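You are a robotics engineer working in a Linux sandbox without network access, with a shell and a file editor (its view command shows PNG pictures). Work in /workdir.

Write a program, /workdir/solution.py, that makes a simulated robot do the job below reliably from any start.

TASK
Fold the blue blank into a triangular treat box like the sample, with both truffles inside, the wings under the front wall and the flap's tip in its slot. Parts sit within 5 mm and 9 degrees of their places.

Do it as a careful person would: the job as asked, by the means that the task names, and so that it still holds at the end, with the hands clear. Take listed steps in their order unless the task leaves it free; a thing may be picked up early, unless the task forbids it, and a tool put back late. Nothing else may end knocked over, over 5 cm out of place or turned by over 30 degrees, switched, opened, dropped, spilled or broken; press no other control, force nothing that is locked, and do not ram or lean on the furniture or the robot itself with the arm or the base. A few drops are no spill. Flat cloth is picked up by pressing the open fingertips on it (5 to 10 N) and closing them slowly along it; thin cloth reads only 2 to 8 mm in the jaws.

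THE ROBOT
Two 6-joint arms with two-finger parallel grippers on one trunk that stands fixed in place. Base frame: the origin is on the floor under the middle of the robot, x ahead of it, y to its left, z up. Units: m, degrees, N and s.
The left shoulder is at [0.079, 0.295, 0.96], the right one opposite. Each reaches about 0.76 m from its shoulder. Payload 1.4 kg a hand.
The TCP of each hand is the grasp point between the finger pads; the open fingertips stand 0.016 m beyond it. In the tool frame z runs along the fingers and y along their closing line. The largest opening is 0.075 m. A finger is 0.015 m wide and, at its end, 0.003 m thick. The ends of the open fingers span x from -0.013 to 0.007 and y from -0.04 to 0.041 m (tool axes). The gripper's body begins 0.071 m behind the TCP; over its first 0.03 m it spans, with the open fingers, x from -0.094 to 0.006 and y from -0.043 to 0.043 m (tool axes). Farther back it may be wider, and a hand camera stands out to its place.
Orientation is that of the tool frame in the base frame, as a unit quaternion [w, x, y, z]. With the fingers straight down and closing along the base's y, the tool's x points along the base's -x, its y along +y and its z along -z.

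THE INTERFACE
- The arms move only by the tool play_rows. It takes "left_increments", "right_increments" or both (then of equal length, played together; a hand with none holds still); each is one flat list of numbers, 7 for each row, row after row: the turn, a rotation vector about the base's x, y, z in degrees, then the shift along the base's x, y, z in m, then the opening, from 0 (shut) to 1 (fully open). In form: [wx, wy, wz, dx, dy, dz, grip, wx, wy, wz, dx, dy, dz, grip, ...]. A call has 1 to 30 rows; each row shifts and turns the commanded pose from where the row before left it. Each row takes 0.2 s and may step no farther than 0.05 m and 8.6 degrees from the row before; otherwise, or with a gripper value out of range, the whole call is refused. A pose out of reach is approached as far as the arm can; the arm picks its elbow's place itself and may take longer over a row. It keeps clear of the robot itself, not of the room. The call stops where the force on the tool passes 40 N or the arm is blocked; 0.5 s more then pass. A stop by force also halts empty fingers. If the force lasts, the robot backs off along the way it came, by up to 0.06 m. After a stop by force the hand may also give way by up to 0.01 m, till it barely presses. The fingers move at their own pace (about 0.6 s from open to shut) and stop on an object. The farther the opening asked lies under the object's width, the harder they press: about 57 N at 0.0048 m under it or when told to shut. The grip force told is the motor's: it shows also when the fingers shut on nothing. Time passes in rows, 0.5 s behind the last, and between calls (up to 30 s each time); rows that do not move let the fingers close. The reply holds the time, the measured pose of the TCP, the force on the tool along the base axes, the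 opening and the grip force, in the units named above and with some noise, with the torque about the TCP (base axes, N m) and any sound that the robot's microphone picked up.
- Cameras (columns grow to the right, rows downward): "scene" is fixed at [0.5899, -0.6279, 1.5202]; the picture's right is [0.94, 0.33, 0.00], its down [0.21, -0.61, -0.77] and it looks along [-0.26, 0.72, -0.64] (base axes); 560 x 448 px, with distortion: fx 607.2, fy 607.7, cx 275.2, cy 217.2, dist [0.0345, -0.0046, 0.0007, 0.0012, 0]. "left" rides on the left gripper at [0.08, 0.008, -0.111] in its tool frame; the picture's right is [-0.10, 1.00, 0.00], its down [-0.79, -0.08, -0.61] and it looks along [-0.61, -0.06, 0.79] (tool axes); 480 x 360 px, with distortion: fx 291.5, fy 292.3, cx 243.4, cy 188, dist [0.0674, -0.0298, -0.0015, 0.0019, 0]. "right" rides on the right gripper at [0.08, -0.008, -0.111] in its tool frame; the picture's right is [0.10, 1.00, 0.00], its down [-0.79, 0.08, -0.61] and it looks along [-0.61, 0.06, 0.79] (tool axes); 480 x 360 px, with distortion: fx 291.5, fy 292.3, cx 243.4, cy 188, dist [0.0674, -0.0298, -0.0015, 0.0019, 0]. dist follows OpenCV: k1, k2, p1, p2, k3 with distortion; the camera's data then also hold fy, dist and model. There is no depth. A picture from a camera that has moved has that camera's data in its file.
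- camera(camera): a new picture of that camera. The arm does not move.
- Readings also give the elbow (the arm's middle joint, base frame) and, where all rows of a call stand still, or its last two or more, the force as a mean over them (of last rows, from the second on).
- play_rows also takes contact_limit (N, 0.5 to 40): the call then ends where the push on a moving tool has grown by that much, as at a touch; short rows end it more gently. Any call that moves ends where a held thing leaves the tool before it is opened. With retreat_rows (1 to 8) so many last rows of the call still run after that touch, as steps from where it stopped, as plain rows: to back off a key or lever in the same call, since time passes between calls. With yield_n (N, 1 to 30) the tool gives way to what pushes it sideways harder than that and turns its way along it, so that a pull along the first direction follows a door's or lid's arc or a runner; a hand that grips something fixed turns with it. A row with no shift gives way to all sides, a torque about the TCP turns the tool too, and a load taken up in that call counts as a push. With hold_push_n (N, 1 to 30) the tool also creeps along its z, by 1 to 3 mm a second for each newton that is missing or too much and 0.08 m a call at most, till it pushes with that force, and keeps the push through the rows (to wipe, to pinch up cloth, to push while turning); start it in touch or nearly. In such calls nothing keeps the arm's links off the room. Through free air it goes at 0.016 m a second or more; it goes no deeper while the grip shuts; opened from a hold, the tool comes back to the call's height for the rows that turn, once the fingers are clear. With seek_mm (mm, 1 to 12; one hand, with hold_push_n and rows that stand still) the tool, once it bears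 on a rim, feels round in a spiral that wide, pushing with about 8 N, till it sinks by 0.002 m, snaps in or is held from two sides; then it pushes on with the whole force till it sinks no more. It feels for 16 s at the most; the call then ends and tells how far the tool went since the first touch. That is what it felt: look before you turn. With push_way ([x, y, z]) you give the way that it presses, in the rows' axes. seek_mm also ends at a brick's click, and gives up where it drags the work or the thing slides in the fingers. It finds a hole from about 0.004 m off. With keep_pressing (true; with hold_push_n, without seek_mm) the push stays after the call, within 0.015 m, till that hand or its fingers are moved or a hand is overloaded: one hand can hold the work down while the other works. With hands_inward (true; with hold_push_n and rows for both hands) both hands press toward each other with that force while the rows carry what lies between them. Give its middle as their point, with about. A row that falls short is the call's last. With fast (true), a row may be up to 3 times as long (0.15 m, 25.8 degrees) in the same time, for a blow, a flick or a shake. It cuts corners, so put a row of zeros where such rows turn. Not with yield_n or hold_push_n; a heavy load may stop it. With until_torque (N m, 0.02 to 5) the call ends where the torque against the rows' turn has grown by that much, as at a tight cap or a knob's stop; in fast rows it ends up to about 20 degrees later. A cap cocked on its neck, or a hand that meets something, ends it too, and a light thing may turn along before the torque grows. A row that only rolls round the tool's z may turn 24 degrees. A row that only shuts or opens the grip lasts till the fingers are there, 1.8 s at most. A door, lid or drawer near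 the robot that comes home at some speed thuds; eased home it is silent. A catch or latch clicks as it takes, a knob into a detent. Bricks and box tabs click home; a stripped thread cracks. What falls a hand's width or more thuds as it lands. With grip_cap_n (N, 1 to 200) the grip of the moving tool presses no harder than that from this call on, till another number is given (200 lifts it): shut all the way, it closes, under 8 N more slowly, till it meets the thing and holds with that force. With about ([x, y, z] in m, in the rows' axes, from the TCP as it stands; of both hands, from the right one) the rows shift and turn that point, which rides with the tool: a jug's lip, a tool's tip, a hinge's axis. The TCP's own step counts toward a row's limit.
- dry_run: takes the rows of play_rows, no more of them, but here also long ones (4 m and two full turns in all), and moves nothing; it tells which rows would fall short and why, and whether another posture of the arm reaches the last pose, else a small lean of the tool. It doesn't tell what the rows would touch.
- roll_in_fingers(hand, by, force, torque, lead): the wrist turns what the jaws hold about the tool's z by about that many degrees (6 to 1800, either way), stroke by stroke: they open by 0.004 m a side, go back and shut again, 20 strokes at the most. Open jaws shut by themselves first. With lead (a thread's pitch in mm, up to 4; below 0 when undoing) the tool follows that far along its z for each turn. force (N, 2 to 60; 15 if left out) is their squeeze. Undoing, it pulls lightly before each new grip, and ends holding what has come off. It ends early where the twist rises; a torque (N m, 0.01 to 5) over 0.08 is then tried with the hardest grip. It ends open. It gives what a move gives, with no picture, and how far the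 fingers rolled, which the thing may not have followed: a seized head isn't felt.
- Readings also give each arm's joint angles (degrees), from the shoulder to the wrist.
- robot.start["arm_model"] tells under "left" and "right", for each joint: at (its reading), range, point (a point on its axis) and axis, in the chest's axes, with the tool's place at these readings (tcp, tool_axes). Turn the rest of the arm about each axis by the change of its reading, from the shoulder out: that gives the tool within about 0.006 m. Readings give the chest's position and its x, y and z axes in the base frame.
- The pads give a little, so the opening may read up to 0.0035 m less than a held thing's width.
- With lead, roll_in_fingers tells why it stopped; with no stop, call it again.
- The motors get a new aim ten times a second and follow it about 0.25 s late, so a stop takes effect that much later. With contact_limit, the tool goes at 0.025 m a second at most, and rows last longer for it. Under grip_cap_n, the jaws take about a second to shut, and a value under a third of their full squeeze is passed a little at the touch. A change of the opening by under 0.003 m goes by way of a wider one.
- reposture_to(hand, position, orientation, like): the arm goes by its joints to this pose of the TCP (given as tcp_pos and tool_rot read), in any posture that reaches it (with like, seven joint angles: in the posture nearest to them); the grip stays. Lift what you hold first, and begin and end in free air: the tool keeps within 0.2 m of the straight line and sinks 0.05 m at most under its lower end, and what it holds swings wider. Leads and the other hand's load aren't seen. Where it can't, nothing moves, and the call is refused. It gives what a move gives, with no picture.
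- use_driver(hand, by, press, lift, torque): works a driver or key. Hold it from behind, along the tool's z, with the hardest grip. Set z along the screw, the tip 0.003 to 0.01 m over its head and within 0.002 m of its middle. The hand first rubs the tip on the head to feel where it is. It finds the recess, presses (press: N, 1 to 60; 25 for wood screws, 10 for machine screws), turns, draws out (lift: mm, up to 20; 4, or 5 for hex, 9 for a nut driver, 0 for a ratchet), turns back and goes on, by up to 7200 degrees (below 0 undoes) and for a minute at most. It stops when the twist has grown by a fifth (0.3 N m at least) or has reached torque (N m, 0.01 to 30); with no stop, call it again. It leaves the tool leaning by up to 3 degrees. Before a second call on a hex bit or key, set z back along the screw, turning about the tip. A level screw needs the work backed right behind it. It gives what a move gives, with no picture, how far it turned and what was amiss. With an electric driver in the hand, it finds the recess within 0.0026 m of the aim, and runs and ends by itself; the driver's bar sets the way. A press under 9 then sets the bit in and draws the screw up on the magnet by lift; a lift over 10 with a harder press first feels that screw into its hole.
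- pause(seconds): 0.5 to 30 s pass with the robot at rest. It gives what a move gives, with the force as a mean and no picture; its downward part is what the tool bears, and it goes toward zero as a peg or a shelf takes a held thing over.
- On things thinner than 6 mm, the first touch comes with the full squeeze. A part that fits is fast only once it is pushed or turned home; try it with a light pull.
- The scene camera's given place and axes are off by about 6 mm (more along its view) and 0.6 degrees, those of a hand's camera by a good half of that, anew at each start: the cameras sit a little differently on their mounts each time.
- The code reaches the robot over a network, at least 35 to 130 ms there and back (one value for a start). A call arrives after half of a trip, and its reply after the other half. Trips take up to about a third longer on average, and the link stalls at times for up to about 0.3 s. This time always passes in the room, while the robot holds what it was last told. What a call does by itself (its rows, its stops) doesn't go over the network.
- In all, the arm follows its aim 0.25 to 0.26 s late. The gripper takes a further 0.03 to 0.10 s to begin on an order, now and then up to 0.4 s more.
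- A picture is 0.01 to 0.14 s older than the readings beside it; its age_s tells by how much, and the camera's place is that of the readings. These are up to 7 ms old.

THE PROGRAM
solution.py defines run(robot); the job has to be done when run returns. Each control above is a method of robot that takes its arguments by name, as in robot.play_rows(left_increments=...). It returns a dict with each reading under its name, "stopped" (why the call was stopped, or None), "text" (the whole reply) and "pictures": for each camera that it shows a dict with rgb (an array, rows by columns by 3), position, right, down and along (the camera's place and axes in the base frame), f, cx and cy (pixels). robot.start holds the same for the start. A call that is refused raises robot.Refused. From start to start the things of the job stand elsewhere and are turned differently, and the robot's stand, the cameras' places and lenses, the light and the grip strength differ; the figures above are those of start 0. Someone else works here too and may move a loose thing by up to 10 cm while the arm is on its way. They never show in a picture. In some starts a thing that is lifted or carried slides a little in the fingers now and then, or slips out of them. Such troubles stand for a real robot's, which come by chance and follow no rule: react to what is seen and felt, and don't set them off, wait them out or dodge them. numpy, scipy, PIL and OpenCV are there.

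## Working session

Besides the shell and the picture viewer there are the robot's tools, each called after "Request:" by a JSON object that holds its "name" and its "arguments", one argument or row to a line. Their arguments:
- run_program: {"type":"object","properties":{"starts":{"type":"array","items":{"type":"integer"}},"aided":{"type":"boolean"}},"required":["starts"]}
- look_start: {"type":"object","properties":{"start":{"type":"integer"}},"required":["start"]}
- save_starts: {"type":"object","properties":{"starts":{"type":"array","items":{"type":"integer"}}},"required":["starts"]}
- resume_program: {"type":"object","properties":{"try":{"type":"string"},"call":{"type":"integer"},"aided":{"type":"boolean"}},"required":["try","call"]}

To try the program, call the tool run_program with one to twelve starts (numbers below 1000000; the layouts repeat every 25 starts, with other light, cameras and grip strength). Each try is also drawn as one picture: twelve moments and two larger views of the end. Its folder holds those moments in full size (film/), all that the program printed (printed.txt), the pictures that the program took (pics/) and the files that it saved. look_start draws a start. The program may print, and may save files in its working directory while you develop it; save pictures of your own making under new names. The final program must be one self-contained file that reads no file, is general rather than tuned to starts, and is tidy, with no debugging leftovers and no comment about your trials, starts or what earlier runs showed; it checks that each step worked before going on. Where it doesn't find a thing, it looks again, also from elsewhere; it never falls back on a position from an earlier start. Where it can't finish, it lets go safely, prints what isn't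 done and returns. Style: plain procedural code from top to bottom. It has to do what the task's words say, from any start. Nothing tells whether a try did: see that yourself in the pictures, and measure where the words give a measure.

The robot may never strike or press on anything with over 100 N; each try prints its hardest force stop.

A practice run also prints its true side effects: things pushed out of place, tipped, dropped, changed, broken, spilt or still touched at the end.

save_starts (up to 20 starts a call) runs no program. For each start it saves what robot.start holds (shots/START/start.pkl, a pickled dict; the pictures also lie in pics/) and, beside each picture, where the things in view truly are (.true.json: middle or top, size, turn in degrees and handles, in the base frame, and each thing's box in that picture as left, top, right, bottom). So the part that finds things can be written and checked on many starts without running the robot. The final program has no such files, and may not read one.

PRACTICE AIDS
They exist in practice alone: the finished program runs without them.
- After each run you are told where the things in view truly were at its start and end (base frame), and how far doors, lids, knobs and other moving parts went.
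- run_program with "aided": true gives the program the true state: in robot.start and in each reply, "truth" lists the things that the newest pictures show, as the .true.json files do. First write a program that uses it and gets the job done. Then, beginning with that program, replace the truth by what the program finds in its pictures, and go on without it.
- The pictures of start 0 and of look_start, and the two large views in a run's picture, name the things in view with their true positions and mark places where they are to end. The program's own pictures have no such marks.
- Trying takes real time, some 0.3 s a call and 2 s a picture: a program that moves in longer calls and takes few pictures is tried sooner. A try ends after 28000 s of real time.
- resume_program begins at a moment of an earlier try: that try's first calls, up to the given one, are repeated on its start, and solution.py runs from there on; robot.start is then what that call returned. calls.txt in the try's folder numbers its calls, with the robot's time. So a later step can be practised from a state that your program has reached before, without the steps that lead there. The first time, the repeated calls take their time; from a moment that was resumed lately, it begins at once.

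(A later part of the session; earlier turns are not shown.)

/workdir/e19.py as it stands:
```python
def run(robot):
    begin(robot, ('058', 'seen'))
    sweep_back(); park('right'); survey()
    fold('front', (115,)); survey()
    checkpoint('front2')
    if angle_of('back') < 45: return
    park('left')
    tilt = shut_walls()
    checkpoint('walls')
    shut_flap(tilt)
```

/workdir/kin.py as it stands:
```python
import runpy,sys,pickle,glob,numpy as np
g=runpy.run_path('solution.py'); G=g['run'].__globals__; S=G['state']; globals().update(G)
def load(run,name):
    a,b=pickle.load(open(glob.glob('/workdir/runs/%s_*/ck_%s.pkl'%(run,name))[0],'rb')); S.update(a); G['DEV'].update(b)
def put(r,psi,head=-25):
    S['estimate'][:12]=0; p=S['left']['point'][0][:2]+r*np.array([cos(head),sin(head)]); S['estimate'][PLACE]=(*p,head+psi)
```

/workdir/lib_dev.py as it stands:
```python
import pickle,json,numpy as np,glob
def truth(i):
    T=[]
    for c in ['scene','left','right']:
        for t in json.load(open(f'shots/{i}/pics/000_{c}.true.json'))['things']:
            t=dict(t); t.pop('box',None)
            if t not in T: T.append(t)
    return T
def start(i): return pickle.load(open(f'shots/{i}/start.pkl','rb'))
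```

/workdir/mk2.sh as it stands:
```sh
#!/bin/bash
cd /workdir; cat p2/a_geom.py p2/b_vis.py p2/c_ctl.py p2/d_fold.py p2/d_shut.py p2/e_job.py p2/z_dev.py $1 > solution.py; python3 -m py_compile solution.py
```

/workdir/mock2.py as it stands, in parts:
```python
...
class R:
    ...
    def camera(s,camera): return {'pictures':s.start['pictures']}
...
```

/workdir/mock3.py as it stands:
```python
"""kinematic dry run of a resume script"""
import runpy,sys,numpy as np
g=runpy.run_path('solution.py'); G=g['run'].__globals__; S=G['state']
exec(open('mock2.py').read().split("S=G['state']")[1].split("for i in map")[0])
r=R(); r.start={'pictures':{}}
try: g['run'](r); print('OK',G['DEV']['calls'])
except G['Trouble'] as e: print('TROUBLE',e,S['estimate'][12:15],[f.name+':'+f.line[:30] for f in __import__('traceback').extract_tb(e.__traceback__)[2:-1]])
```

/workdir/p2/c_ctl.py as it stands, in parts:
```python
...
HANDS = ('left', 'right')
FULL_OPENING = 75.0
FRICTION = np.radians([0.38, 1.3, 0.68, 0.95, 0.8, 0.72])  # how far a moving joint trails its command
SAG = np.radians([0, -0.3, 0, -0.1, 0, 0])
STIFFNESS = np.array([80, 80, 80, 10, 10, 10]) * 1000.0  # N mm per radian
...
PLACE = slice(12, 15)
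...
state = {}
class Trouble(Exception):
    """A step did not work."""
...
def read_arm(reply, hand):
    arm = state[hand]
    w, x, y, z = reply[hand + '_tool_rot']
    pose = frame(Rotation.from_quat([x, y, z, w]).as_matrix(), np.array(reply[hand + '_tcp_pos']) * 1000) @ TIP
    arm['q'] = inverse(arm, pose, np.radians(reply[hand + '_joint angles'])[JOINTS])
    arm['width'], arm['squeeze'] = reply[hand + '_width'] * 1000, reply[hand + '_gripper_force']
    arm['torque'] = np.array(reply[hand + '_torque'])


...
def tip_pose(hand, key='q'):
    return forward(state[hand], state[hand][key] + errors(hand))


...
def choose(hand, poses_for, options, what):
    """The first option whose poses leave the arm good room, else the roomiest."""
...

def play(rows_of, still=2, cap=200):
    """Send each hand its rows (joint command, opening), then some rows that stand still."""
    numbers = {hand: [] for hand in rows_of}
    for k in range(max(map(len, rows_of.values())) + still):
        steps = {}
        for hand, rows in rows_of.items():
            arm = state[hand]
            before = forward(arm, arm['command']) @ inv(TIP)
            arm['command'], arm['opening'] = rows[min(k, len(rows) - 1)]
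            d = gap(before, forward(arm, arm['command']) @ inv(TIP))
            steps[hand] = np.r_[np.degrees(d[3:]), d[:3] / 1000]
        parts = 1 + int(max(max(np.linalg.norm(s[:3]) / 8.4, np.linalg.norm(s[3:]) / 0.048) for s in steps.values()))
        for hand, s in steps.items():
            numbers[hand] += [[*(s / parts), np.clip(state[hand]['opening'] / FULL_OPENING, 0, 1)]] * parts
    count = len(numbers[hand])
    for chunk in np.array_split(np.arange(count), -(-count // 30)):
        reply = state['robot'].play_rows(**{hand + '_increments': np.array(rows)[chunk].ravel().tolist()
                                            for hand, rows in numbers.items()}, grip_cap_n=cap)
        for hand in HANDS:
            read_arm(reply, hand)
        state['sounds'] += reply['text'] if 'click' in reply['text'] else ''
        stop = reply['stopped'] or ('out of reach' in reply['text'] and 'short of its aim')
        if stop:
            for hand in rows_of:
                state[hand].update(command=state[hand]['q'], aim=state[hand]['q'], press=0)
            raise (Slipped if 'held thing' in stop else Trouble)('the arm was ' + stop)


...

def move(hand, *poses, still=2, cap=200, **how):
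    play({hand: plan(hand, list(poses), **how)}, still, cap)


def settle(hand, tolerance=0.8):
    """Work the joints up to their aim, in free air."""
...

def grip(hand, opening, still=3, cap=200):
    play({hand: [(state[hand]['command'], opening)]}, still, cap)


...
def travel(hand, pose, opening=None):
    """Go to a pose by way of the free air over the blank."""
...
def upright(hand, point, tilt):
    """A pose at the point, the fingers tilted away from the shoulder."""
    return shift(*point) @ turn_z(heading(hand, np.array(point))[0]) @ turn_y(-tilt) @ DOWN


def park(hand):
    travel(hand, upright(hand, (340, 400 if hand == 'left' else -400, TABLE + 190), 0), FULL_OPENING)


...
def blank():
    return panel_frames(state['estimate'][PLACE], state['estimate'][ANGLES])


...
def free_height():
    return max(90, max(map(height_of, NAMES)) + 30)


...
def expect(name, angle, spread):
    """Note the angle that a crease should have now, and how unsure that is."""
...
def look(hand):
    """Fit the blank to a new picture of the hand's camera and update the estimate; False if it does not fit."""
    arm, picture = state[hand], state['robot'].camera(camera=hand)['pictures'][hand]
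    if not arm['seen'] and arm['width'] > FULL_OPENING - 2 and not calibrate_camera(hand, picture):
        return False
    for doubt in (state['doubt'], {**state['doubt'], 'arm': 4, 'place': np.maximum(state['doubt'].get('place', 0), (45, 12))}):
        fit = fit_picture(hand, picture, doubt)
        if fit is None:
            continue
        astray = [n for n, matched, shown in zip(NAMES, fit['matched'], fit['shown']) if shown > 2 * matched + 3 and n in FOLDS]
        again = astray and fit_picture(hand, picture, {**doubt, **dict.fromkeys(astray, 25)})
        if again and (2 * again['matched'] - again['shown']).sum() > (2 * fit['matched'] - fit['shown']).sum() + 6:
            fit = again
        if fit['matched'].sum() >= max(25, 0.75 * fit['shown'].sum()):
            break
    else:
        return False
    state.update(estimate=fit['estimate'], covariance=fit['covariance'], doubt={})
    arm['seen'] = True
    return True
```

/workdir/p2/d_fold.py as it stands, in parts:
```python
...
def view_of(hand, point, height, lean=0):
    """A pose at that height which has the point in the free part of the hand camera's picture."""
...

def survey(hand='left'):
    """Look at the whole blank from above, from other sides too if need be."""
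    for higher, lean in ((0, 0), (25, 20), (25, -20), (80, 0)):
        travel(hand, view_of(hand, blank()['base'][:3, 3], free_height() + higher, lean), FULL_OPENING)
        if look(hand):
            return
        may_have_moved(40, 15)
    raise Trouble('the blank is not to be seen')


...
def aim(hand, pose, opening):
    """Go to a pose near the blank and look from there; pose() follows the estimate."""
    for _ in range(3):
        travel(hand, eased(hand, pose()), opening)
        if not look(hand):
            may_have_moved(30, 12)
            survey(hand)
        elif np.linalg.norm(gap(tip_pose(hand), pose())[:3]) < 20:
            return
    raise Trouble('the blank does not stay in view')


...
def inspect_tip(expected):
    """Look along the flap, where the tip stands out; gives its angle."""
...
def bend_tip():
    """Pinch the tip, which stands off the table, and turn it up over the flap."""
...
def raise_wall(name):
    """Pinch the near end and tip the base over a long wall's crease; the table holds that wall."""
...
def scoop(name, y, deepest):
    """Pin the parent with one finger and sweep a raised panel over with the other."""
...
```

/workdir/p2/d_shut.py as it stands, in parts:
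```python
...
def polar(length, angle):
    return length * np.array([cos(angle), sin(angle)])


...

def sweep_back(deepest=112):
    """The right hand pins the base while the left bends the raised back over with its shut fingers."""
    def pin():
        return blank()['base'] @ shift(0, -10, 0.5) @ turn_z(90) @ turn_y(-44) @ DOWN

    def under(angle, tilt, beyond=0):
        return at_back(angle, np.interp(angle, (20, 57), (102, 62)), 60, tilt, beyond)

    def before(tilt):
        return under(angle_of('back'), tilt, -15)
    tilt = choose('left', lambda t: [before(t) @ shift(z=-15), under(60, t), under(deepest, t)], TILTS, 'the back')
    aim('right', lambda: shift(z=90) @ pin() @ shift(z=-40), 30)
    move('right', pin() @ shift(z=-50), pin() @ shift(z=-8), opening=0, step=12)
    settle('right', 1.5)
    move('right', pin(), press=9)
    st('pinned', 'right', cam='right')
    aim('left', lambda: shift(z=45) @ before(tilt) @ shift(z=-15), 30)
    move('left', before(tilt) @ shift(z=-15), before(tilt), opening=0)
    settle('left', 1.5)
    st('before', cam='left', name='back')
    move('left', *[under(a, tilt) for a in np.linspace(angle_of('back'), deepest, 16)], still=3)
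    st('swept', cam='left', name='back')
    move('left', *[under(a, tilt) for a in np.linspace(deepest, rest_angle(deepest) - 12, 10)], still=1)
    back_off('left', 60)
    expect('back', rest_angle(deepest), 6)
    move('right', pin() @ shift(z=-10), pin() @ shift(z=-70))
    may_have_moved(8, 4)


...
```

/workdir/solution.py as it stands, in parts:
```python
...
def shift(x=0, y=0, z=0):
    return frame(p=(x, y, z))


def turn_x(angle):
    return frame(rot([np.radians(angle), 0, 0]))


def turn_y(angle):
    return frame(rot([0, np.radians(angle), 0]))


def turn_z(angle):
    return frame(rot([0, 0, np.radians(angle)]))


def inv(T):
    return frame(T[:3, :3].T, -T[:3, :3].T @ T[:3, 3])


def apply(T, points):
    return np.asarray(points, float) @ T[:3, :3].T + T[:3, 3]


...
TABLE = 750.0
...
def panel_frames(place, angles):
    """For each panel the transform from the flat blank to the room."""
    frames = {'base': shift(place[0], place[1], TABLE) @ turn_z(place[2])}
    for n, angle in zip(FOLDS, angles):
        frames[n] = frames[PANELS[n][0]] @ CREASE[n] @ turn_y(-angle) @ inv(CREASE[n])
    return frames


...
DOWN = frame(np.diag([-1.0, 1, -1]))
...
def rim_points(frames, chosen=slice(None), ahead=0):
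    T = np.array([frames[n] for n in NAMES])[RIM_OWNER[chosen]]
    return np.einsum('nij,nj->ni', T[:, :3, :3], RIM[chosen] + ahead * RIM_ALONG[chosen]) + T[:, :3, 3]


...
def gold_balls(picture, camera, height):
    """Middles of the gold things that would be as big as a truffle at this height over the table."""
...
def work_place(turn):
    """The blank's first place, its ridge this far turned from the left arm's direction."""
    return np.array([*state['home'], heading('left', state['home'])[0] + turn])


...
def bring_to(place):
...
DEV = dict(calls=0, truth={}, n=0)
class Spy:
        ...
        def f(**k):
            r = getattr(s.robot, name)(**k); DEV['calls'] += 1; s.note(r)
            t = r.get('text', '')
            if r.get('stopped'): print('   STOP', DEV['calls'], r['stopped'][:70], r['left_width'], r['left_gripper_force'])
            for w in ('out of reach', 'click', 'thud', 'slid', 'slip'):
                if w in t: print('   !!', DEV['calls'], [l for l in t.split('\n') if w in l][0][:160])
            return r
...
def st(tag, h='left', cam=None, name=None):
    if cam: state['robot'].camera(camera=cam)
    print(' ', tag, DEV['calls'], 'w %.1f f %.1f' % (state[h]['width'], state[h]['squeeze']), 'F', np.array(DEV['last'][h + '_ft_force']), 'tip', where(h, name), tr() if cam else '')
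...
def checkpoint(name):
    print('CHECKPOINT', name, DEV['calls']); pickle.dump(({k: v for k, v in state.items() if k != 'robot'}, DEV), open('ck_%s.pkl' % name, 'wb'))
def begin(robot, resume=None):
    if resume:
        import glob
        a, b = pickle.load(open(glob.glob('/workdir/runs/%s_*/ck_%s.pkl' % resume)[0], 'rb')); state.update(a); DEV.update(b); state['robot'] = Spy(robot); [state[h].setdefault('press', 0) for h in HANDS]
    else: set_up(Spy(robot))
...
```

```bash
cd /workdir
for r in 051 052 053 058 061 062 063; do echo == $r; cut -c1-150 runs/${r}_start3/printed.txt; done; grep -n "def run" -A12 e19.py | head -20
```

```text
== 051
Ll 225 True 95/95  j [0.4 0.5 0.1] [488  89 -24] T 488 81 -24 back=23 Rend=92 Lend=90 Rwing=69 Lwing=73 ERR Rwing+5 Lwing+8
Ll 231 True 101/102  j [-0.5  0.2 -1. ] [488  89 -24] T 488 81 -24 back=23 Rend=92 Lend=90 Rwing=69 Lwing=73 ERR Rwing+5 Lwing+8
  around 237 w 16.4 f 0.1 F [-6.2 -2.9  0.9] tip [ 5.3 -0.7  0.8] T 488 81 -24 back=23 Rend=92 Lend=90 Rwing=69 Lwing=73
  pinched 239 w 0.2 f 48.7 F [-1.   0.1  1.5] tip [ 5.2 -0.8  0.7] T 485 81 -25 t1 back=22 flap=2 tip=18 Rend=92 Lend=90 Rwing=69 Lwing=73
  rolled 241 w 0.2 f 48.6 F [-1.6  0.4  3.4] tip [-18.8   1.5 -30. ] T 479 72 -24 t16 back=20 tip=126 Rend=92 Lend=90 Rwing=69 Lwing=73
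Ll 246 True 77/78  j [3.3 3.7 0.7] [483  88 -24] T 483 78 -25 back=20 tip=66 Rend=92 Lend=90 Rwing=69 Lwing=73 ERR tip+4 Rwing+5 Lwing+8
Ll 247 True 64/66  j [-0.3  0.2  0.2] [484  87 -24] T 483 78 -25 back=20 tip=66 Rend=92 Lend=90 Rwing=69 Lwing=73 ERR tip-3 Rwing+5 Lwing+8
CHECKPOINT tip1 247
Ll 249 True 116/117  j [ 1.3 -1.7 -1.6] [483  88 -24] T 483 78 -25 back=20 tip=66 Rend=92 Lend=90 Rwing=69 Lwing=73 ERR tip+29 Rwing+5 Lwing+8
  pinned 28 reach 178 255 w 31.8 f 0.0 F [-0.7 -0.8  9.8] tip [-18.   -1.9 -36.5] 
  scooped 257 w 22.8 f 0.6 F [-5.1  0.3  8.4] tip [-21.5  -1.3 -35.6] T 482 78 -24 t20 back=20 tip=158 Rend=92 Lend=90 Rwing=69 Lwing=73
Ll 261 True 76/77  j [1.8 2.3 0.1] [483  86 -24] T 481 76 -24 back=19 tip=82 Rend=92 Lend=90 Rwing=69 Lwing=73 ERR tip+17 Rwing+5 Lwing+8
Ll 262 True 69/69  j [-0.3  0.5  0.1] [483  86 -24] T 481 76 -24 back=19 tip=82 Rend=92 Lend=90 Rwing=69 Lwing=73 ERR tip-7 Rwing+5 Lwing+8
CHECKPOINT tip2 262
== 052
Ll 249 True 88/99  j [ 1.5 -1.8 -1.4] [483  88 -24] T 483 78 -25 back=20 tip=66 Rend=92 Lend=90 Rwing=69 Lwing=73 ERR Rwing+5 Lwing+8
  pinned 28 reach 178 255 w 35.8 f 0.0 F [-6.7  1.1 10.1] tip [-17.1   2.3 -37.5] 
  scooped 257 w 22.8 f 0.1 F [-7.5 -0.2  9.2] tip [-22.    2.9 -35.6] T 483 80 -24 t20 back=20 tip=172 Rend=92 Lend=90 Rwing=69 Lwing=73
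Ll 261 True 96/96  j [-3.3 -1.4  0.1] [483  89 -25] T 483 81 -26 back=19 tip=98 Rend=92 Lend=90 Rwing=69 Lwing=73 ERR Rwing+5 Lwing+8
Ll 262 True 96/96  j [-0.2  0.2  0.2] [483  89 -25] T 483 81 -26 back=19 tip=98 Rend=92 Lend=90 Rwing=69 Lwing=73 ERR Rwing+5 Lwing+8
Ll 264 True 136/138  j [ 0.9  1.2 -0.2] [483  89 -25] T 483 81 -26 back=19 tip=98 Rend=92 Lend=90 Rwing=69 Lwing=73 ERR tip-3 Rwing+5 Lwing+3
  around 266 w 18.4 f 0.1 F [ 5.2  1.6 -1.2] tip [15.  23.8 -2.7] T 482 79 -27 back=19 tip=98 Rend=92 Lend=90 Rwing=69 Lwing=73
  pinched 268 w 1.2 f 13.2 F [10.6  3.1 -0.9] tip [12.1 22.6  5.3] T 477 78 -29 t3 back=19 flap=25 tip=97 Rend=91 Lend=90 Rwing=69 Lwing=73
  folded 270 w 1.2 f 13.5 F [-5.5  4.2  2.5] tip [-9.5 22.7 16.9] T 486 75 -24 t2 back=21 flap=114 tip=97 Rend=91 Lend=90 Rwing=69 Lwing=73
Ll 275 True 106/106  j [-0.4  2.3  1.3] [482  88 -28] T 480 77 -28 back=21 flap=60 tip=97 Rend=91 Lend=90 Rwing=69 Lwing=73 ERR Rwing+5 Lwing+3
CHECKPOINT flap1 275
Traceback (most recent call last):
  File "solution.py", line 1191, in run
    raise_wall('front'); survey()
    ~~~~~~~~~~^^^^^^^^^
  File "solution.py", line 906, in raise_wall
    option = choose('left', poses, [(deepest, angle, tilt) for deepest in depths for angle in (90, 82) for tilt in (12, 20)], 'the ' + name)
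  File "solution.py", line 399, in choose
    raise Trouble('%s is out of reach' % what)
<run_path>.Trouble: the front is out of reach
== 053
Ll 277 True 80/80  j [ 1.6 -0.6 -0.1] [482  89 -28] T 480 77 -28 back=21 flap=60 tip=97 Rend=91 Lend=90 Rwing=69 Lwing=73 ERR Rwing+5 Lwing+3
  around 283 w 11.6 f 0.1 F [-0.3  1.   0.3] tip [ 0.4 -9.8 34.1] T 480 77 -28 back=21 flap=60 tip=97 Rend=91 Lend=90 Rwing=69 Lwing=73
  pinched 285 w 0.4 f 49.3 F [ 4.1 -1.1  2.7] tip [ -0.8 -11.3  33.9] T 481 77 -28 back=20 flap=60 tip=97 Rend=91 Lend=89 Rwing=69 Lwing=73
  tipped (66, 0, 35, 1) 287 w 0.4 f 49.4 F [-3.7  4.1  2.2] tip [-49.5 -51.6  60. ] T 468 53 -31 t65 front=65 back=20 flap=60 tip=97 Rend=91 Lend=93 R
Ll 292 True 120/120  j [-2.6  0.   0.5] [483  88 -28] T 482 79 -28 front=31 back=20 flap=60 tip=97 Rend=91 Lend=89 Rwing=69 Lwing=73 ERR Rwing+5 Lwing
CHECKPOINT front1 292
Lr 295 True 113/116 x2 j [-5.4 -8.4 10.2] [489 100 -27] T 482 79 -28 front=31 back=20 flap=60 tip=97 Rend=91 Lend=89 Rwing=69 Lwing=73 ERR Lend+3 Rwin
Lr 297 False 26/96 x2 j [0. 0. 0.] [489 100 -27] T 482 79 -28 front=31 back=20 flap=60 tip=97 Rend=91 Lend=89 Rwing=69 Lwing=73 ERR Lend+3 Rwing+5 Lwi
CHECKPOINT seen 298
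Ll 300 True 134/135  j [ 2.2  1.7 -1. ] [488 101 -26] T 482 79 -28 front=31 back=20 flap=60 tip=97 Rend=91 Lend=89 Rwing=69 Lwing=73 ERR Lend+3 Rwing+
  pinned 306 w 0.0 f 37.0 F [-3.9  1.9  9.8] tip [ 0.7 29.4 -0.2] T 482 79 -28 front=31 back=18 flap=59 tip=97 Rend=91 Lend=89 Rwing=69 Lwing=73
Lr 308 False   j [0. 0. 0.] [488 101 -26] T 482 78 -28 front=31 back=18 flap=59 tip=97 Rend=91 Lend=89 Rwing=69 Lwing=73 ERR back+3 Lend+3 Rwing+4 Lwi
   !! 309 right hand out of reach, approached as far as the arm can: row 11 (row 11: the arm would meet the other arm; short by 0.009 m and 2.0 degree
Lr 310 True 60/75 x2 j [ 4.6 -1.4 -0.7] [486 107 -27] T 482 78 -28 front=31 back=18 flap=59 tip=97 Rend=91 Lend=89 Rwing=69 Lwing=73 ERR flap-35 Rwing
   !! 311 right hand out of reach, approached as far as the arm can: row 1 (row 1: the arm would meet the other arm; short by 0.005 m and 0.0 degrees)
Lr 312 True 79/82 x2 j [-1.  -0.9 -0.7] [486 108 -26] T 482 78 -28 front=31 back=18 flap=59 tip=97 Rend=91 Lend=89 Rwing=69 Lwing=73 ERR flap-39 Rwing
   !! 313 right hand out of reach, approached as far as the arm can: row 1 (row 1: the arm would meet the other arm; short by 0.041 m and 3.0 degrees)
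Lr 314 True 78/81  j [-0.1 -0.2  0. ] [487 109 -26] T 482 78 -28 front=31 back=18 flap=59 tip=97 Rend=91 Lend=89 Rwing=69 Lwing=73 ERR flap-39 Rwing-6
Traceback (most recent call last):
  File "solution.py", line 1197, in run
    shut_front()
    ~~~~~~~~~~^^
  File "solution.py", line 1032, in shut_front
    aim('right', lambda: shift(z=35) @ before(), FULL_OPENING)
    ~~~^^^^^^^^^^^^^^^^^^^^^^^^^^^^^^^^^^^^^^^^^^^^^^^^^^^^^^^
  File "solution.py", line 698, in aim
    raise Trouble('the blank does not stay in view')
<run_path>.Trouble: the blank does not stay in view
== 058
Ll 249 True 93/98 b3.5  j [ 1.8 -1.8 -1.3] [483  88 -24] T 483 78 -25 back=20 tip=66 Rend=92 Lend=90 Rwing=69 Lwing=73 ERR tip+29
  pinned 28 reach 178 255 w 31.8 f 0.0 F [ 0.6 -0.4 11.8] tip [-19.    5.7 -36.9] 
  scooped 257 w 21.6 f 0.1 F [-7.5 -0.5  9.8] tip [-23.7   5.8 -34.7] T 482 78 -23 t20 tip=172
Ll 261 True 94/94 b2.4  j [0.4 0.9 0.1] [482  88 -24] T 482 79 -24 tip=97 
Ll 262 True 94/94 b2.4  j [-0.2  0.2  0.1] [482  87 -24] T 482 79 -24  
Ll 264 True 81/81 b3.3  j [1.4 0.2 1.1] [482  87 -24] T 482 79 -24  
  around 269 w 14.4 f 0.1 F [-4.1  0.1 -0.1] tip [ -0.5 -11.9  31.6] T 482 79 -24 
  pinched 271 w 0.6 f 50.9 F [ 4.2 -0.4 -0.3] tip [ -0.3 -11.   32.3] T 484 78 -25 Lend=88
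  tipped (66, 0, 35, 1) 273 w 0.6 f 50.5 F [-5.3  7.3  0.5] tip [-51.2 -50.3  57.8] T 470 54 -26 t65 front=64 Lend=91
Ll 278 True 97/97 b2.8  j [-1.3  0.4  0.7] [483  87 -25] T 482 79 -25 front=31 Lend=89 
Lr 281 True 128/129 b34.0  j [-5.6 14.3  0. ] [481  82 -25] T 482 79 -25  
Lr 283 True 107/111 b2.7  j [ 1.  -2.2 -0.8] [483  85 -24] T 482 79 -25  
CHECKPOINT seen 283
Lr 285 True 117/117 b2.4  j [ 0.3  0.  -0.3] [483  85 -24] T 482 79 -25  
  pinned 290 w 0.0 f 38.3 F [-5.  -4.1 10.2] tip [ -0.  -28.5  -1.3] T 482 79 -25 
Ll 292 True 74/74 b3.2  j [-1.4 -0.4 -1.2] [483  86 -24] T 482 79 -25  
  before 298 w 0.0 f 39.6 F [-9.6 -4.6  4.9] tip [115.9   0.7  26.2] T 482 80 -25 
  swept 300 w 0.0 f 39.3 F [ 5.1  3.5 -3.5] tip [-15.6   2.   54.6] T 482 80 -25 back=110 flap=-8 tip=136
Ll 306 False 17/62 b10.8 x2 j [0. 0. 0.] [483  86 -24] T 458 11 -43 t1 back=54 flap=-1 tip=97 
Ll 308 False 26/182 b11.3 x2 j [0. 0. 0.] [483  86 -24] T 441 -6 -36  ERR back+4
Ll 310 False 25/167 b10.2 x2 j [0. 0. 0.] [483  86 -24] T 441 -6 -36  ERR back+4
Ll 312 False 58/161 b11.2 x2 j [0. 0. 0.] [483  86 -24] T 441 -6 -36  ERR back+4
Traceback (most recent call last):
  File "solution.py", line 1241, in run
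    sweep_back(); park('right'); survey()
                                 ~~~~~~^^
  File "solution.py", line 696, in survey
    raise Trouble('the blank is not to be seen')
<run_path>.Trouble: the blank is not to be seen
== 061
Lr 285 True 110/110 b2.5  j [ 0.2 -0.2 -0.4] [483  85 -24] T 482 79 -25  
  pinned 292 w 0.0 f 38.7 F [-5.8 -5.9 11. ] tip [ -0.7 -17.7  -1.6] T 482 79 -25 
Ll 294 True 42/43 b3.2  j [-1.4 -0.9 -0.9] [484  85 -24] T 482 80 -25  
  before 300 w 0.0 f 38.9 F [-10.5  -2.8   6.4] tip [112.4   7.1  21.7] T 482 80 -25 
  swept 302 w 0.0 f 39.2 F [ 4.3  4.  -3.1] tip [-13.6   3.2  56. ] T 483 80 -25 back=108 flap=-14 tip=101
Ll 308 True 191/194 b3.2  j [ 1.3 -2.3 -1.1] [482  88 -24] T 483 79 -25 back=55 flap=-1 tip=97 
Ll 310 True 88/100 b2.5  j [-0.7 -0.2 -0.5] [482  88 -24] T 483 79 -25  
  around 316 w 16.8 f 0.1 F [ 4.1 -6.3 -0.5] tip [47.9 -0.8 24.1] T 483 79 -25 
  pinched 318 w 0.8 f 26.1 F [ 4.4 -9.5 -2.8] tip [36.1 -0.3 37.1] T 484 80 -25 t1 front=40
  folded 320 w 0.8 f 25.8 F [-5.2  0.9  2.1] tip [-26.5  -2.1  47.9] T 485 85 -25 t1 front=112 Rend=85 Lend=85 Rwing=87 Lwing=87
Ll 325 True 183/184 b2.6  j [ 1.2  5.2 -0.3] [480  84 -25] T 480 75 -25 front=57 back=53 Rwing=69 Lwing=73 ERR Lend+5
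CHECKPOINT front2 325
Lr 328 True 75/83 b4.3  j [-2.4  2.1  1.5] [481  84 -24] T 480 75 -25  
Ll 331 True 35/37 b2.9  j [0.6 1.  0.7] [481  83 -24] T 480 75 -25  
  before 335 w 0.0 f 39.1 F [ 2.6  0.6 -1.7] tip [33.8 -0.1 26.9] T 480 75 -25 
  pushed 337 w 75.0 f 0.0 F [-5.4 -4.5  1. ] tip [10.4 -0.7 32.4] T 479 69 -24 t21 front=71 back=65
  pushed 338 w 0.0 f 39.3 F [ 7.9  2.  -3.4] tip [ 4.6  1.3 31.4] T 479 69 -24 t21 
  pushed 340 w 75.0 f 0.1 F [-6.7 -8.3  1.5] tip [ 4.7 -0.5 17.3] T 487 70 -27 t21 front=72 back=124
  pushed 341 w 0.0 f 39.1 F [ 8.4  6.1 -3.8] tip [-6.1 -2.7 24.4] T 487 70 -27 t21 
CHECKPOINT walls 341
  spread 343 w 58.0 f 0.0 F [ 6.3  2.  -2.1] tip [-31.3   0.5  50.4] T 490 63 10 t10 front=96 back=121 Rend=74 Lend=88 Rwing=79 Lwing=77
  tilted 345 w 58.4 f 1.5 F [ 4.3  1.5 -0.9] tip [-35.2   1.3  52.2] T 495 65 18 t20 front=103 flap=-20 Rend=71 Lend=90 Rwing=85 Lwing=81
  flap 347 w 52.2 f 1.4 F [ 7.   2.  -0.3] tip [-33.4   0.1  48.4] T 500 65 21 t26 front=108 flap=-35 Rwing=89 Lwing=83
  flap 349 w 45.2 f 3.1 F [4.1 2.1 0.1] tip [-32.7   2.7  43.6] T 500 64 29 t29 front=112 flap=-47 Rwing=92 Lwing=85
  flap 351 w 40.4 f 5.8 F [6.3 1.5 1.7] tip [-33.2   0.2  46.8] T 500 62 28 t34 front=118 flap=-67 Rwing=96 Lwing=88
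  flap 353 w 40.4 f 5.6 F [-4.5  4.8  5.5] tip [-32.5  -0.2  45.2] T 501 61 28 t34 
  open 355 w 50.2 f 0.1 F [-4.5  3.7  1.4] tip [-31.2   0.3  42.9] T 499 61 33 t28 front=119 flap=-50 Rend=72
  left gone 357 w 50.4 f 0.5 F [ 6.8 -0.9 -1.8] tip [-15.5  23.2  79.6] T 483 96 27 t54 front=109 back=108 flap=-57 tip=99 Rwing=89 Lwing=84
  right gone 359 w 50.2 f 0.2 F [ 6.4 -1.1 -1. ] tip [-18.9  24.3  82.1] T 484 76 28 t28 front=100 back=95 flap=-32 tip=92 Rend=74 Rwing=82 Lwing=79
== 062
Lr 328 True 81/86 b4.3  j [-3.3  2.5  1.4] [481  83 -24] T 480 75 -25  
Ll 331 True 93/96 b1.7  j [-0.   0.8  0.4] [481  83 -24] T 480 75 -25  
  before 337 w 0.0 f 38.5 F [-4.8  0.3 -0.6] tip [86.2 -2.1 74.5] T 480 75 -25 
  pushed 339 w 75.0 f 0.1 F [-6.1 -4.   1. ] tip [18.7 -0.8 35.9] T 482 79 -26 t1 front=76 back=89 flap=2
  pushed 340 w 0.0 f 38.3 F [ 9.4 -2.1  0.3] tip [ 6.1 -0.2 92.8] T 482 79 -26 t1 
  pushed 342 w 75.0 f 0.5 F [-6.2 -4.5  0.2] tip [14.3 -0.8 35.2] T 484 84 -26 t15 front=89 back=99 Rend=84 Rwing=72
  pushed 343 w 0.0 f 38.7 F [-8.4  0.  -0.3] tip [-20.4   2.2  91.1] T 484 84 -26 t15 
  pushed 345 w 75.0 f 0.2 F [-5.7 -4.9  0.7] tip [11.7 -0.1 37. ] T 483 79 -26 t1 front=81 back=106 Rwing=69
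  pushed 346 w 0.0 f 38.7 F [-6.2 -0.8  1.4] tip [-12.4   0.1  73.2] T 483 79 -26 t1 
  pushed 348 w 75.0 f 0.1 F [-6.1 -4.7  1. ] tip [ 1.3 -1.4 34.4] T 484 81 -26 front=88 back=114 Rend=82 Rwing=72
  pushed 349 w 0.0 f 38.7 F [-10.6  -1.4   1.8] tip [-5.1 -0.3 37.1] T 484 81 -26 
  pushed 351 w 75.0 f 0.1 F [-7.  -5.8  1.4] tip [-9.1 -1.  31. ] T 484 80 -26 front=104 back=124 Rend=77 Rwing=84 Lwing=82
  pushed 352 w 0.0 f 37.9 F [10.4  3.9 -2. ] tip [-14.4  -0.2  33.6] T 484 80 -26 
CHECKPOINT walls 352
  spread 354 w 58.0 f 0.1 F [ 8.7  2.7 -2.4] tip [-30.9  -1.4  57.2] T 481 75 -26 front=110 Rend=76 Rwing=89 Lwing=87
  tilted 356 w 58.0 f 0.2 F [8.4 1.7 0.5] tip [-37.7   1.5  56.2] T 481 76 -26 t2 flap=13
  flap 358 w 51.2 f 0.1 F [8.3 0.  1.9] tip [-41.    0.6  55.3] T 481 76 -26 t2 front=112 back=122 flap=35
  flap 361 w 44.4 f 0.4 F [8.4 0.8 2. ] tip [-37.9  -0.8  51.1] T 482 75 -26 front=115 back=120 flap=64 Rwing=92 Lwing=89
  flap 364 w 37.6 f 0.1 F [8.3 0.8 0.6] tip [-33.5  -1.5  43.3] T 484 76 -26 front=118 back=122 flap=96 Rend=77 Rwing=94 Lwing=90
  flap 367 w 31.2 f 0.6 F [0.2 0.3 2.4] tip [-32.   -0.9  41. ] T 483 76 -26 flap=111
  open 370 w 49.8 f 0.0 F [-4.2  3.5  0.1] tip [-25.4  -0.6  39.6] T 486 81 -26 flap=96 Rend=79
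  left gone 372 w 50.2 f 0.1 F [-0.6 -1.5 -3.3] tip [-18.5  11.7  82.6] T 483 91 -27 front=88 back=102 flap=58 tip=77 Rwing=72 Lwing=73
  right gone 374 w 50.2 f 0.2 F [-0.6  0.  -3.3] tip [-18.6  12.8  83. ] T 482 91 -25 front=80 Rwing=69
== 063
  flap 356 w 33.2 f 0.3 F [7.5 0.  1.6] tip [-32.7  -1.9  46.6] T 485 78 -26 front=118 back=121 flap=92 Rwing=94 Lwing=91
CHECKPOINT near 356
   !! 357 heard: click
  home 358 w 29.6 f 0.2 F [6.  0.3 5. ] tip [-29.9  -1.9  39.6] T 485 77 -26 flap=117
  open 361 w 50.2 f 0.0 F [-4.1  2.  -0.6] tip [-26.9   0.8  37.9] T 487 80 -26 
  left gone 363 w 50.4 f 0.0 F [ 0.3 -0.5 -2.9] tip [-19.4  12.7  83.2] T 487 80 -26 
  right gone 365 w 50.4 f 0.1 F [-0.7 -0.8 -2.8] tip [-19.4  13.   83.5] T 487 80 -26 
1:def run(robot):
2-    begin(robot, ('058', 'seen'))
3-    sweep_back(); park('right'); survey()
4-    fold('front', (115,)); survey()
5-    checkpoint('front2')
6-    if angle_of('back') < 45: return
7-    park('left')
8-    tilt = shut_walls()
9-    checkpoint('walls')
10-    shut_flap(tilt)
```

```bash
cd /workdir && python - <<'E'
from lib_dev import *
import numpy as np
for i in (0,3,5,9,14):
    t=truth(i)
    t=t if isinstance(t,list) else list(t.values())
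    for x in t:
        if 'truffle' in x['name']: print(i,{k:v for k,v in x.items() if k in('name','centre','size','yaw','tilt','top')})
E
cat t5.py | head -40; cat relook.py
```

```text
0 {'name': 'gold truffle', 'centre': [0.432, 0.002, 0.764], 'size': [0.025, 0.025, 0.02], 'yaw': -72.0, 'tilt': 0}
0 {'name': 'gold truffle', 'centre': [0.45, -0.053, 0.764], 'size': [0.025, 0.025, 0.02], 'yaw': -72.0, 'tilt': 0}
0 {'name': 'truffle dish', 'centre': [0.441, -0.025, 0.754], 'size': [0.13, 0.08, 0.008], 'yaw': -72.0, 'tilt': 0}
3 {'name': 'gold truffle', 'centre': [0.424, -0.15, 0.764], 'size': [0.025, 0.025, 0.02], 'yaw': -84.0, 'tilt': 0}
3 {'name': 'gold truffle', 'centre': [0.43, -0.208, 0.764], 'size': [0.025, 0.025, 0.02], 'yaw': -84.0, 'tilt': 0}
3 {'name': 'truffle dish', 'centre': [0.427, -0.179, 0.754], 'size': [0.13, 0.08, 0.008], 'yaw': -84.0, 'tilt': 0}
5 {'name': 'gold truffle', 'centre': [0.488, -0.099, 0.764], 'size': [0.025, 0.025, 0.02], 'yaw': -72.0, 'tilt': 0}
5 {'name': 'gold truffle', 'centre': [0.505, -0.145, 0.764], 'size': [0.025, 0.025, 0.02], 'yaw': 37.0, 'tilt': 0}
5 {'name': 'truffle dish', 'centre': [0.497, -0.127, 0.754], 'size': [0.13, 0.08, 0.008], 'yaw': -72.0, 'tilt': 0}
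9 {'name': 'gold truffle', 'centre': [0.514, -0.209, 0.764], 'size': [0.025, 0.025, 0.02], 'yaw': -79.0, 'tilt': 0}
9 {'name': 'gold truffle', 'centre': [0.53, -0.276, 0.764], 'size': [0.025, 0.025, 0.02], 'yaw': -43.0, 'tilt': 0}
9 {'name': 'truffle dish', 'centre': [0.52, -0.238, 0.754], 'size': [0.13, 0.08, 0.008], 'yaw': -79.0, 'tilt': 0}
14 {'name': 'gold truffle', 'centre': [0.467, 0.011, 0.764], 'size': [0.025, 0.025, 0.02], 'yaw': -106.0, 'tilt': 0}
14 {'name': 'gold truffle', 'centre': [0.451, -0.045, 0.764], 'size': [0.025, 0.025, 0.02], 'yaw': -106.0, 'tilt': 0}
14 {'name': 'truffle dish', 'centre': [0.459, -0.017, 0.754], 'size': [0.13, 0.08, 0.008], 'yaw': -106.0, 'tilt': 0}
from kin import *
from lib_dev import *
E=[];miss=[];fp=[]
for i in range(40):
    s=start(i); tr=[np.array(t['centre'])*1000 for t in truth(i) if t['name']=='gold truffle']
    for cam in ('right','scene','left'):
        T=json.load(open('shots/%d/pics/000_%s.true.json'%(i,cam)))['things']
        p=s['pictures'][cam]; B=gold_balls(p,camera_pose(p),14)
        vis=[np.array(t['centre'])*1000 for t in T if t['name']=='gold truffle' and 'box' in t]
        for b in B:
            d=min([np.linalg.norm(b-t) for t in tr] or [999])
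            if d>45: fp.append((i,cam[0],b.round()))
            elif cam=='scene': E.append(d)
        if len(B)<len(vis): miss.append((i,cam[0],len(B),len(vis)))
print(np.percentile(E,[50,90,100]),len(E)); print(miss); print(fp)
for i in range(25):
    T=truth(i); b=[t for t in T if t['name']=='blue box blank'][0]; d=[t for t in T if t['name']=='truffle dish']
    print(i,b['centre'][:2],d and (d[0]['centre'][:2],d[0]['yaw']),end=' | ')
# relook.py run call... : refit saved looks offline
from kin import *
import gzip,time
ims=[]
for c in sys.argv[2:]:
    f=glob.glob('runs/%s_*/look_%03d.pkl'%(sys.argv[1],int(c)))[0]
    hand,before,pic,truth=pickle.load(gzip.open(f)); S.clear(); S.update(before); G['DEV']['truth']=truth; G['DEV']['shown']={}
    class R:
        def camera(s,camera): return {'pictures':pic}
    S['robot']=R(); t=time.time(); ok=G['_look'](hand); fits=S.pop('fits',[])
    print(c,ok,['%d/%d'%(f['matched'].sum(),f['shown'].sum()) for f in fits],'%.1fs'%(time.time()-t),S['estimate'][12:],tr(),'ERR',errs())
    if fits: ims.append(draw_fit(([f for f in fits if f['x'] is S['estimate']] or fits)[-1]))
if ims: cv2.imwrite('a.png',cv2.resize(np.hstack(ims),None,fx=min(1,1.7/len(ims)),fy=min(1,1.7/len(ims)),interpolation=cv2.INTER_AREA))
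```

```bash
cd /workdir && cat > p2/d_fill.py <<'E'
# ---------------------------------------------------------------- the truffles, with the right hand

TRUFFLE = 25
IN_DISH, IN_BOX = 14, 11  # height of a truffle's middle


def clearance(pose, opening, points):
    """How far the nearest of the points is from the fingers and the gripper's body."""
    x, y, z = apply(inv(pose), points).T
    y = np.abs(y) - opening / 2
    fingers_gap = np.max([z, x - 2 - np.minimum(6, -0.3 * z), 0.81 * (0.73 * z - 7 - x), -y, 0.95 * (y - 3 + 0.33 * z)], 0)
    return np.minimum(fingers_gap, np.max([86 + z, np.abs(x) - 100, y + opening / 2 - 43], 0)).min()


def surface_of(truffles):
    ring = [(*polar(TRUFFLE / 2, angle), z) for angle in range(0, 360, 30) for z in (0, 8)]
    return np.reshape(truffles, (-1, 1, 3)) + ring


def around_truffle(middle, tilt, lean, roll, opening, floor):
    """The pose around a truffle, raised if the fingertips would come lower than floor, and by how much."""
    pose = upright('right', middle, 0) @ inv(DOWN) @ turn_x(lean) @ turn_y(-tilt) @ DOWN @ turn_z(roll) @ shift(2.5, 0, 5.5)
    ends = [(x, y * (opening / 2 + 3), 0) for x in (-7, 2) for y in (-1, 1)]
    raised = max(0, TABLE + floor - apply(pose, ends)[:, 2].min())
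    return shift(z=raised) @ pose, raised


def hand_turns(point):
    """Tilts, leans and rolls of the right hand, as upright as its reach allows."""
    least = choose('right', lambda tilt: [upright('right', point, tilt)], range(4, 50, 4), 'the truffle')
    return [(tilt, lean, roll) for tilt in (least, least + 5) for lean in (0, 12, -12) for roll in range(-105, 106, 15)]


def truffles_in_view(picture, height):
    return gold_balls(picture, tip_pose('right') @ state['right']['mount'], height)


def is_inside(truffle):
    return (np.abs(apply(inv(blank()['base']), truffle)[:2]) < (48, 33)).all()


def loose_truffles(near, radius):
    """The truffles that the right hand's camera shows outside the box and near a point, the nearest first."""
    seen = truffles_in_view(state['robot'].camera(camera='right')['pictures']['right'], IN_DISH)
    return sorted((t for t in seen if not is_inside(t) and np.linalg.norm((t - near)[:2]) < radius), key=lambda t: np.linalg.norm(t - near))


def truffles_inside():
    survey('right')
    return [t for t in truffles_in_view(state['right']['picture'], IN_BOX) if is_inside(t)]


def find_truffle():
    """Look over the table to the right of the box, and then round it."""
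    for offset in ((-25, -240), (-25, -140), (40, -300), (-25, -370), (0, -40), (80, -160), (0, 100)):
        spot = np.array([*(state['home'] + offset), TABLE])
        travel('right', view_of('right', spot, free_height()), FULL_OPENING)
        found = loose_truffles(spot, 130)
        if found:
            return found
    raise Trouble('no truffle is to be seen')


def pick_truffle():
    """Take a truffle gently, from where the camera last shows it."""
    def worth(turn):
        pose, raised = around_truffle(truffle, *turn, opening, 6.5)
        return min(7, clearance(pose, opening, obstacles)) - 2 * raised - abs(turn[2]) / 60
    opening = TRUFFLE + 14
    truffle, *others = find_truffle()
    obstacles = np.vstack([rim_points(blank()), *surface_of(others)])
    turn = choose('right', lambda t: [around_truffle(truffle, *t, opening, 6.5)[0]], sorted(hand_turns(truffle), key=worth)[::-1], 'the truffle')
    travel('right', shift(z=50) @ around_truffle(truffle, *turn, opening, 6.5)[0], opening)
    for height in (24, 0):
        seen = loose_truffles(truffle, 20)
        print('   truffle', truffle, seen, turn, [np.array(t['centre']) * 1000 for n, t in DEV['truth'].items() if n.startswith('gold')])
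        if not seen:
            raise Trouble('the truffle is not where it was')
        truffle = seen[0]
        pose = around_truffle(truffle, *turn, opening, 6.5)[0]
        move('right', shift(z=24) @ pose, shift(z=height) @ pose, step=10)
        settle('right', 1.5)
    st('around', 'right', cam='right')
    grip('right', 0, still=8)
    st('gripped', 'right', cam='right')
    move('right', shift(z=30) @ pose, step=10)
    if not holds_truffle():
        raise Trouble('the truffle is not in the fingers')


def holds_truffle():
    return state['right']['opening'] == 0 and abs(state['right']['width'] - TRUFFLE + 3) < 6


def way_into_box(inside):
    """The choice of spot and hand turn, and the function that gives the poses from above the box down to that spot."""
    def poses(option):
        (u, v), turn = option
        return [around_truffle(apply(base(), (u * share, v, IN_BOX + 1 + z)), *turn, opening, 3)[0] for share, z in ((0.3, 50), (0.5, 25), (1, 0))]

    def worth(option):
        path = poses(option)
        middles = [apply(pose, (-2.5, 0, -5.5)) for pose in path]
        room = min(min(clearance(pose, opening, obstacles), np.linalg.norm(obstacles - middle, axis=1).min() - TRUFFLE / 2 + 3)
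                   for pose, middle in zip(path, middles))
        return min(8, room) - (middles[-1][2] - TABLE) / 2

    def base():
        return panel_frames(state['estimate'][PLACE], ())['base']
    opening, obstacles = TRUFFLE + 6, np.vstack([rim_points(blank()), *surface_of(inside)])
    options = [((u, v), turn) for u in (-21, -15, 15, 21) for v in (-3, 5) for turn in hand_turns(base()[:3, 3])]
    option = choose('right', poses, sorted(options, key=worth)[::-1], 'the box')
    print('   into', option, worth(option))
    return lambda: poses(option)


def fill(inside):
    """Bring one more truffle into the box."""
    poses = way_into_box(inside)
    pick_truffle()
    aim('right', lambda: shift(z=30) @ poses()[0], 0)
    if not holds_truffle():
        raise Trouble('the truffle has slipped out')
    move('right', *poses()[:2], step=12)
    settle('right', 1.5)
    st('over', 'right', cam='right')
    move('right', poses()[2], step=8)
    st('down', 'right', cam='right')
    grip('right', state['right']['width'] + 8)
    st('released', 'right', cam='right')
    move('right', *poses()[1::-1], step=12, still=0)


E
python - <<'E'
s=open('p2/c_ctl.py').read()
s=s.replace("def play(rows_of, still=2, cap=200):","def play(rows_of, still=2, cap=None):")
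s=s.replace("grip_cap_n=cap)","grip_cap_n=cap or max(SQUEEZE[hand] for hand in rows_of))")
s=s.replace("def move(hand, *poses, still=2, cap=200, **how):","def move(hand, *poses, still=2, cap=None, **how):")
s=s.replace("def grip(hand, opening, still=3, cap=200):","def grip(hand, opening, still=3, cap=None):")
s=s.replace("FULL_OPENING = 75.0\n","FULL_OPENING = 75.0\nSQUEEZE = {'left': 200, 'right': 3}  # N; the right hand handles the soft truffles\n")
s=s.replace("    arm, picture = state[hand], state['robot'].camera(camera=hand)['pictures'][hand]\n","    arm = state[hand]\n    picture = arm['picture'] = state['robot'].camera(camera=hand)['pictures'][hand]\n")
open('p2/c_ctl.py','w').write(s)

s=open('p2/d_shut.py').read()
s=s.replace("return blank()['base'] @ shift(0, -10, 0.5) @ turn_z(90) @ turn_y(-44) @ DOWN","return blank()['base'] @ shift(0, -18, 0.5) @ turn_z(90) @ turn_y(-39) @ DOWN")
s=s.replace("def sweep_back(deepest=112):","def sweep_back(deepest=111):")
open('p2/d_shut.py','w').write(s)
E
sed -i 's#p2/d_fold.py p2/d_shut.py#p2/d_fold.py p2/d_shut.py p2/d_fill.py#' mk2.sh
cat > e24.py <<'E'
def run(robot):
    begin(robot, ('066', 'wings'))
    bring_to(work_place(0))
    raise_wall('back'); survey()
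    bend_tip(); inspect_tip(65)
    scoop('tip', 0, 178); inspect_tip(95); expect('tip', 95, 1)
    raise_wall('front'); survey()
    park('left')
    survey('right')
    travel('right', view_of('right', blank()['base'][:3, 3], 70, 22)); look('right')
    checkpoint('seen')
    sweep_back(); park('left')
    inside = truffles_inside()
    checkpoint('swept')
    for k in range(2):
        fill(inside)
        inside = truffles_inside()
        print('INSIDE', [apply(inv(blank()['base']), t) for t in inside])
    checkpoint('filled')
E
./mk2.sh e24.py; cat > /tmp/m.py <<'E'
import runpy,sys,numpy as np,time
g=runpy.run_path('solution.py'); G=g['run'].__globals__; S=G['state']
exec(open('mock2.py').read().split("S=G['state']")[1].split("for i in map")[0])
G['loose_truffles']=lambda near,radius:[np.array([424,-150,764.]),np.array([430,-208,764.])]
G['truffles_in_view']=lambda p,h:[]
G['holds_truffle']=lambda:True
def look(h): S['doubt']={}; S[h]['seen']=True; S[h]['picture']=0; return True
G['look']=look
r=R(); r.start={'pictures':{}}
t=time.time()
try: g['run'](r); print('OK',G['DEV']['calls'],time.time()-t)
except G['Trouble'] as e: print('TROUBLE',e,S['estimate'][12:15],[f.name+':'+f.line[:30] for f in __import__('traceback').extract_tb(e.__traceback__)[2:-1]])
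E
cp /tmp/m.py mock3.py; python mock3.py
```

```text
blank's n:(6,100,25,'leftend',-11,1) a view:8 back:(54,8,12,-1) a view:8 tip:20 tip:20 tip:8 tip:20 front:(66,-8,45,1) a view:8 a view:20 a view:32 back:35 a view:20 truffle:24 truffle:24 truffle:24 truffle:24 truffle:24 truffle:24 truffle:24 truffle:24 box:((15,-3),(24,0,-105))    into ((15, -3), (24, 0, -105)) -2.2928779488187274
a view:8 truffle:4 truffle:(9,0,0)    truffle [ 424. -150.  764.] [array([ 424., -150.,  764.]), array([ 430., -208.,  764.])] (9, 0, 0) [array([ 424., -150.,  764.]), array([ 430., -208.,  764.])]
   truffle [ 424. -150.  764.] [array([ 424., -150.,  764.]), array([ 430., -208.,  764.])] (9, 0, 0) [array([ 424., -150.,  764.]), array([ 430., -208.,  764.])]
a view:20 INSIDE []
truffle:24 truffle:24 truffle:24 truffle:24 truffle:24 truffle:24 truffle:24 truffle:24 box:((15,-3),(24,0,-105))    into ((15, -3), (24, 0, -105)) -2.2928779488187274
a view:8 truffle:4 truffle:(9,0,0)    truffle [ 424. -150.  764.] [array([ 424., -150.,  764.]), array([ 430., -208.,  764.])] (9, 0, 0) [array([ 424., -150.,  764.]), array([ 430., -208.,  764.])]
   truffle [ 424. -150.  764.] [array([ 424., -150.,  764.]), array([ 430., -208.,  764.])] (9, 0, 0) [array([ 424., -150.,  764.]), array([ 430., -208.,  764.])]
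a view:20 INSIDE []
OK 269 3.2460556030273438
```

```bash
cd /workdir && python - <<'E'
s=open('p2/d_fold.py').read()
s=s.replace("def survey(hand='left'):","def survey(hand='left', opening=FULL_OPENING):")
s=s.replace("free_height() + higher, lean), FULL_OPENING)","free_height() + higher, lean), opening)")
s=s.replace("            survey(hand)\n","            survey(hand, opening)\n")
open('p2/d_fold.py','w').write(s)
s=open('p2/d_fill.py').read()
s=s.replace("for u in (-21, -15, 15, 21) for v in (-3, 5) for turn in hand_turns(base()[:3, 3])]","for turn in hand_turns(base()[:3, 3]) for u in (-21, -15, 15, 21) for v in (-3, 5)]")
open('p2/d_fill.py','w').write(s)
E
./mk2.sh e24.py
```

```text
(no output)
```

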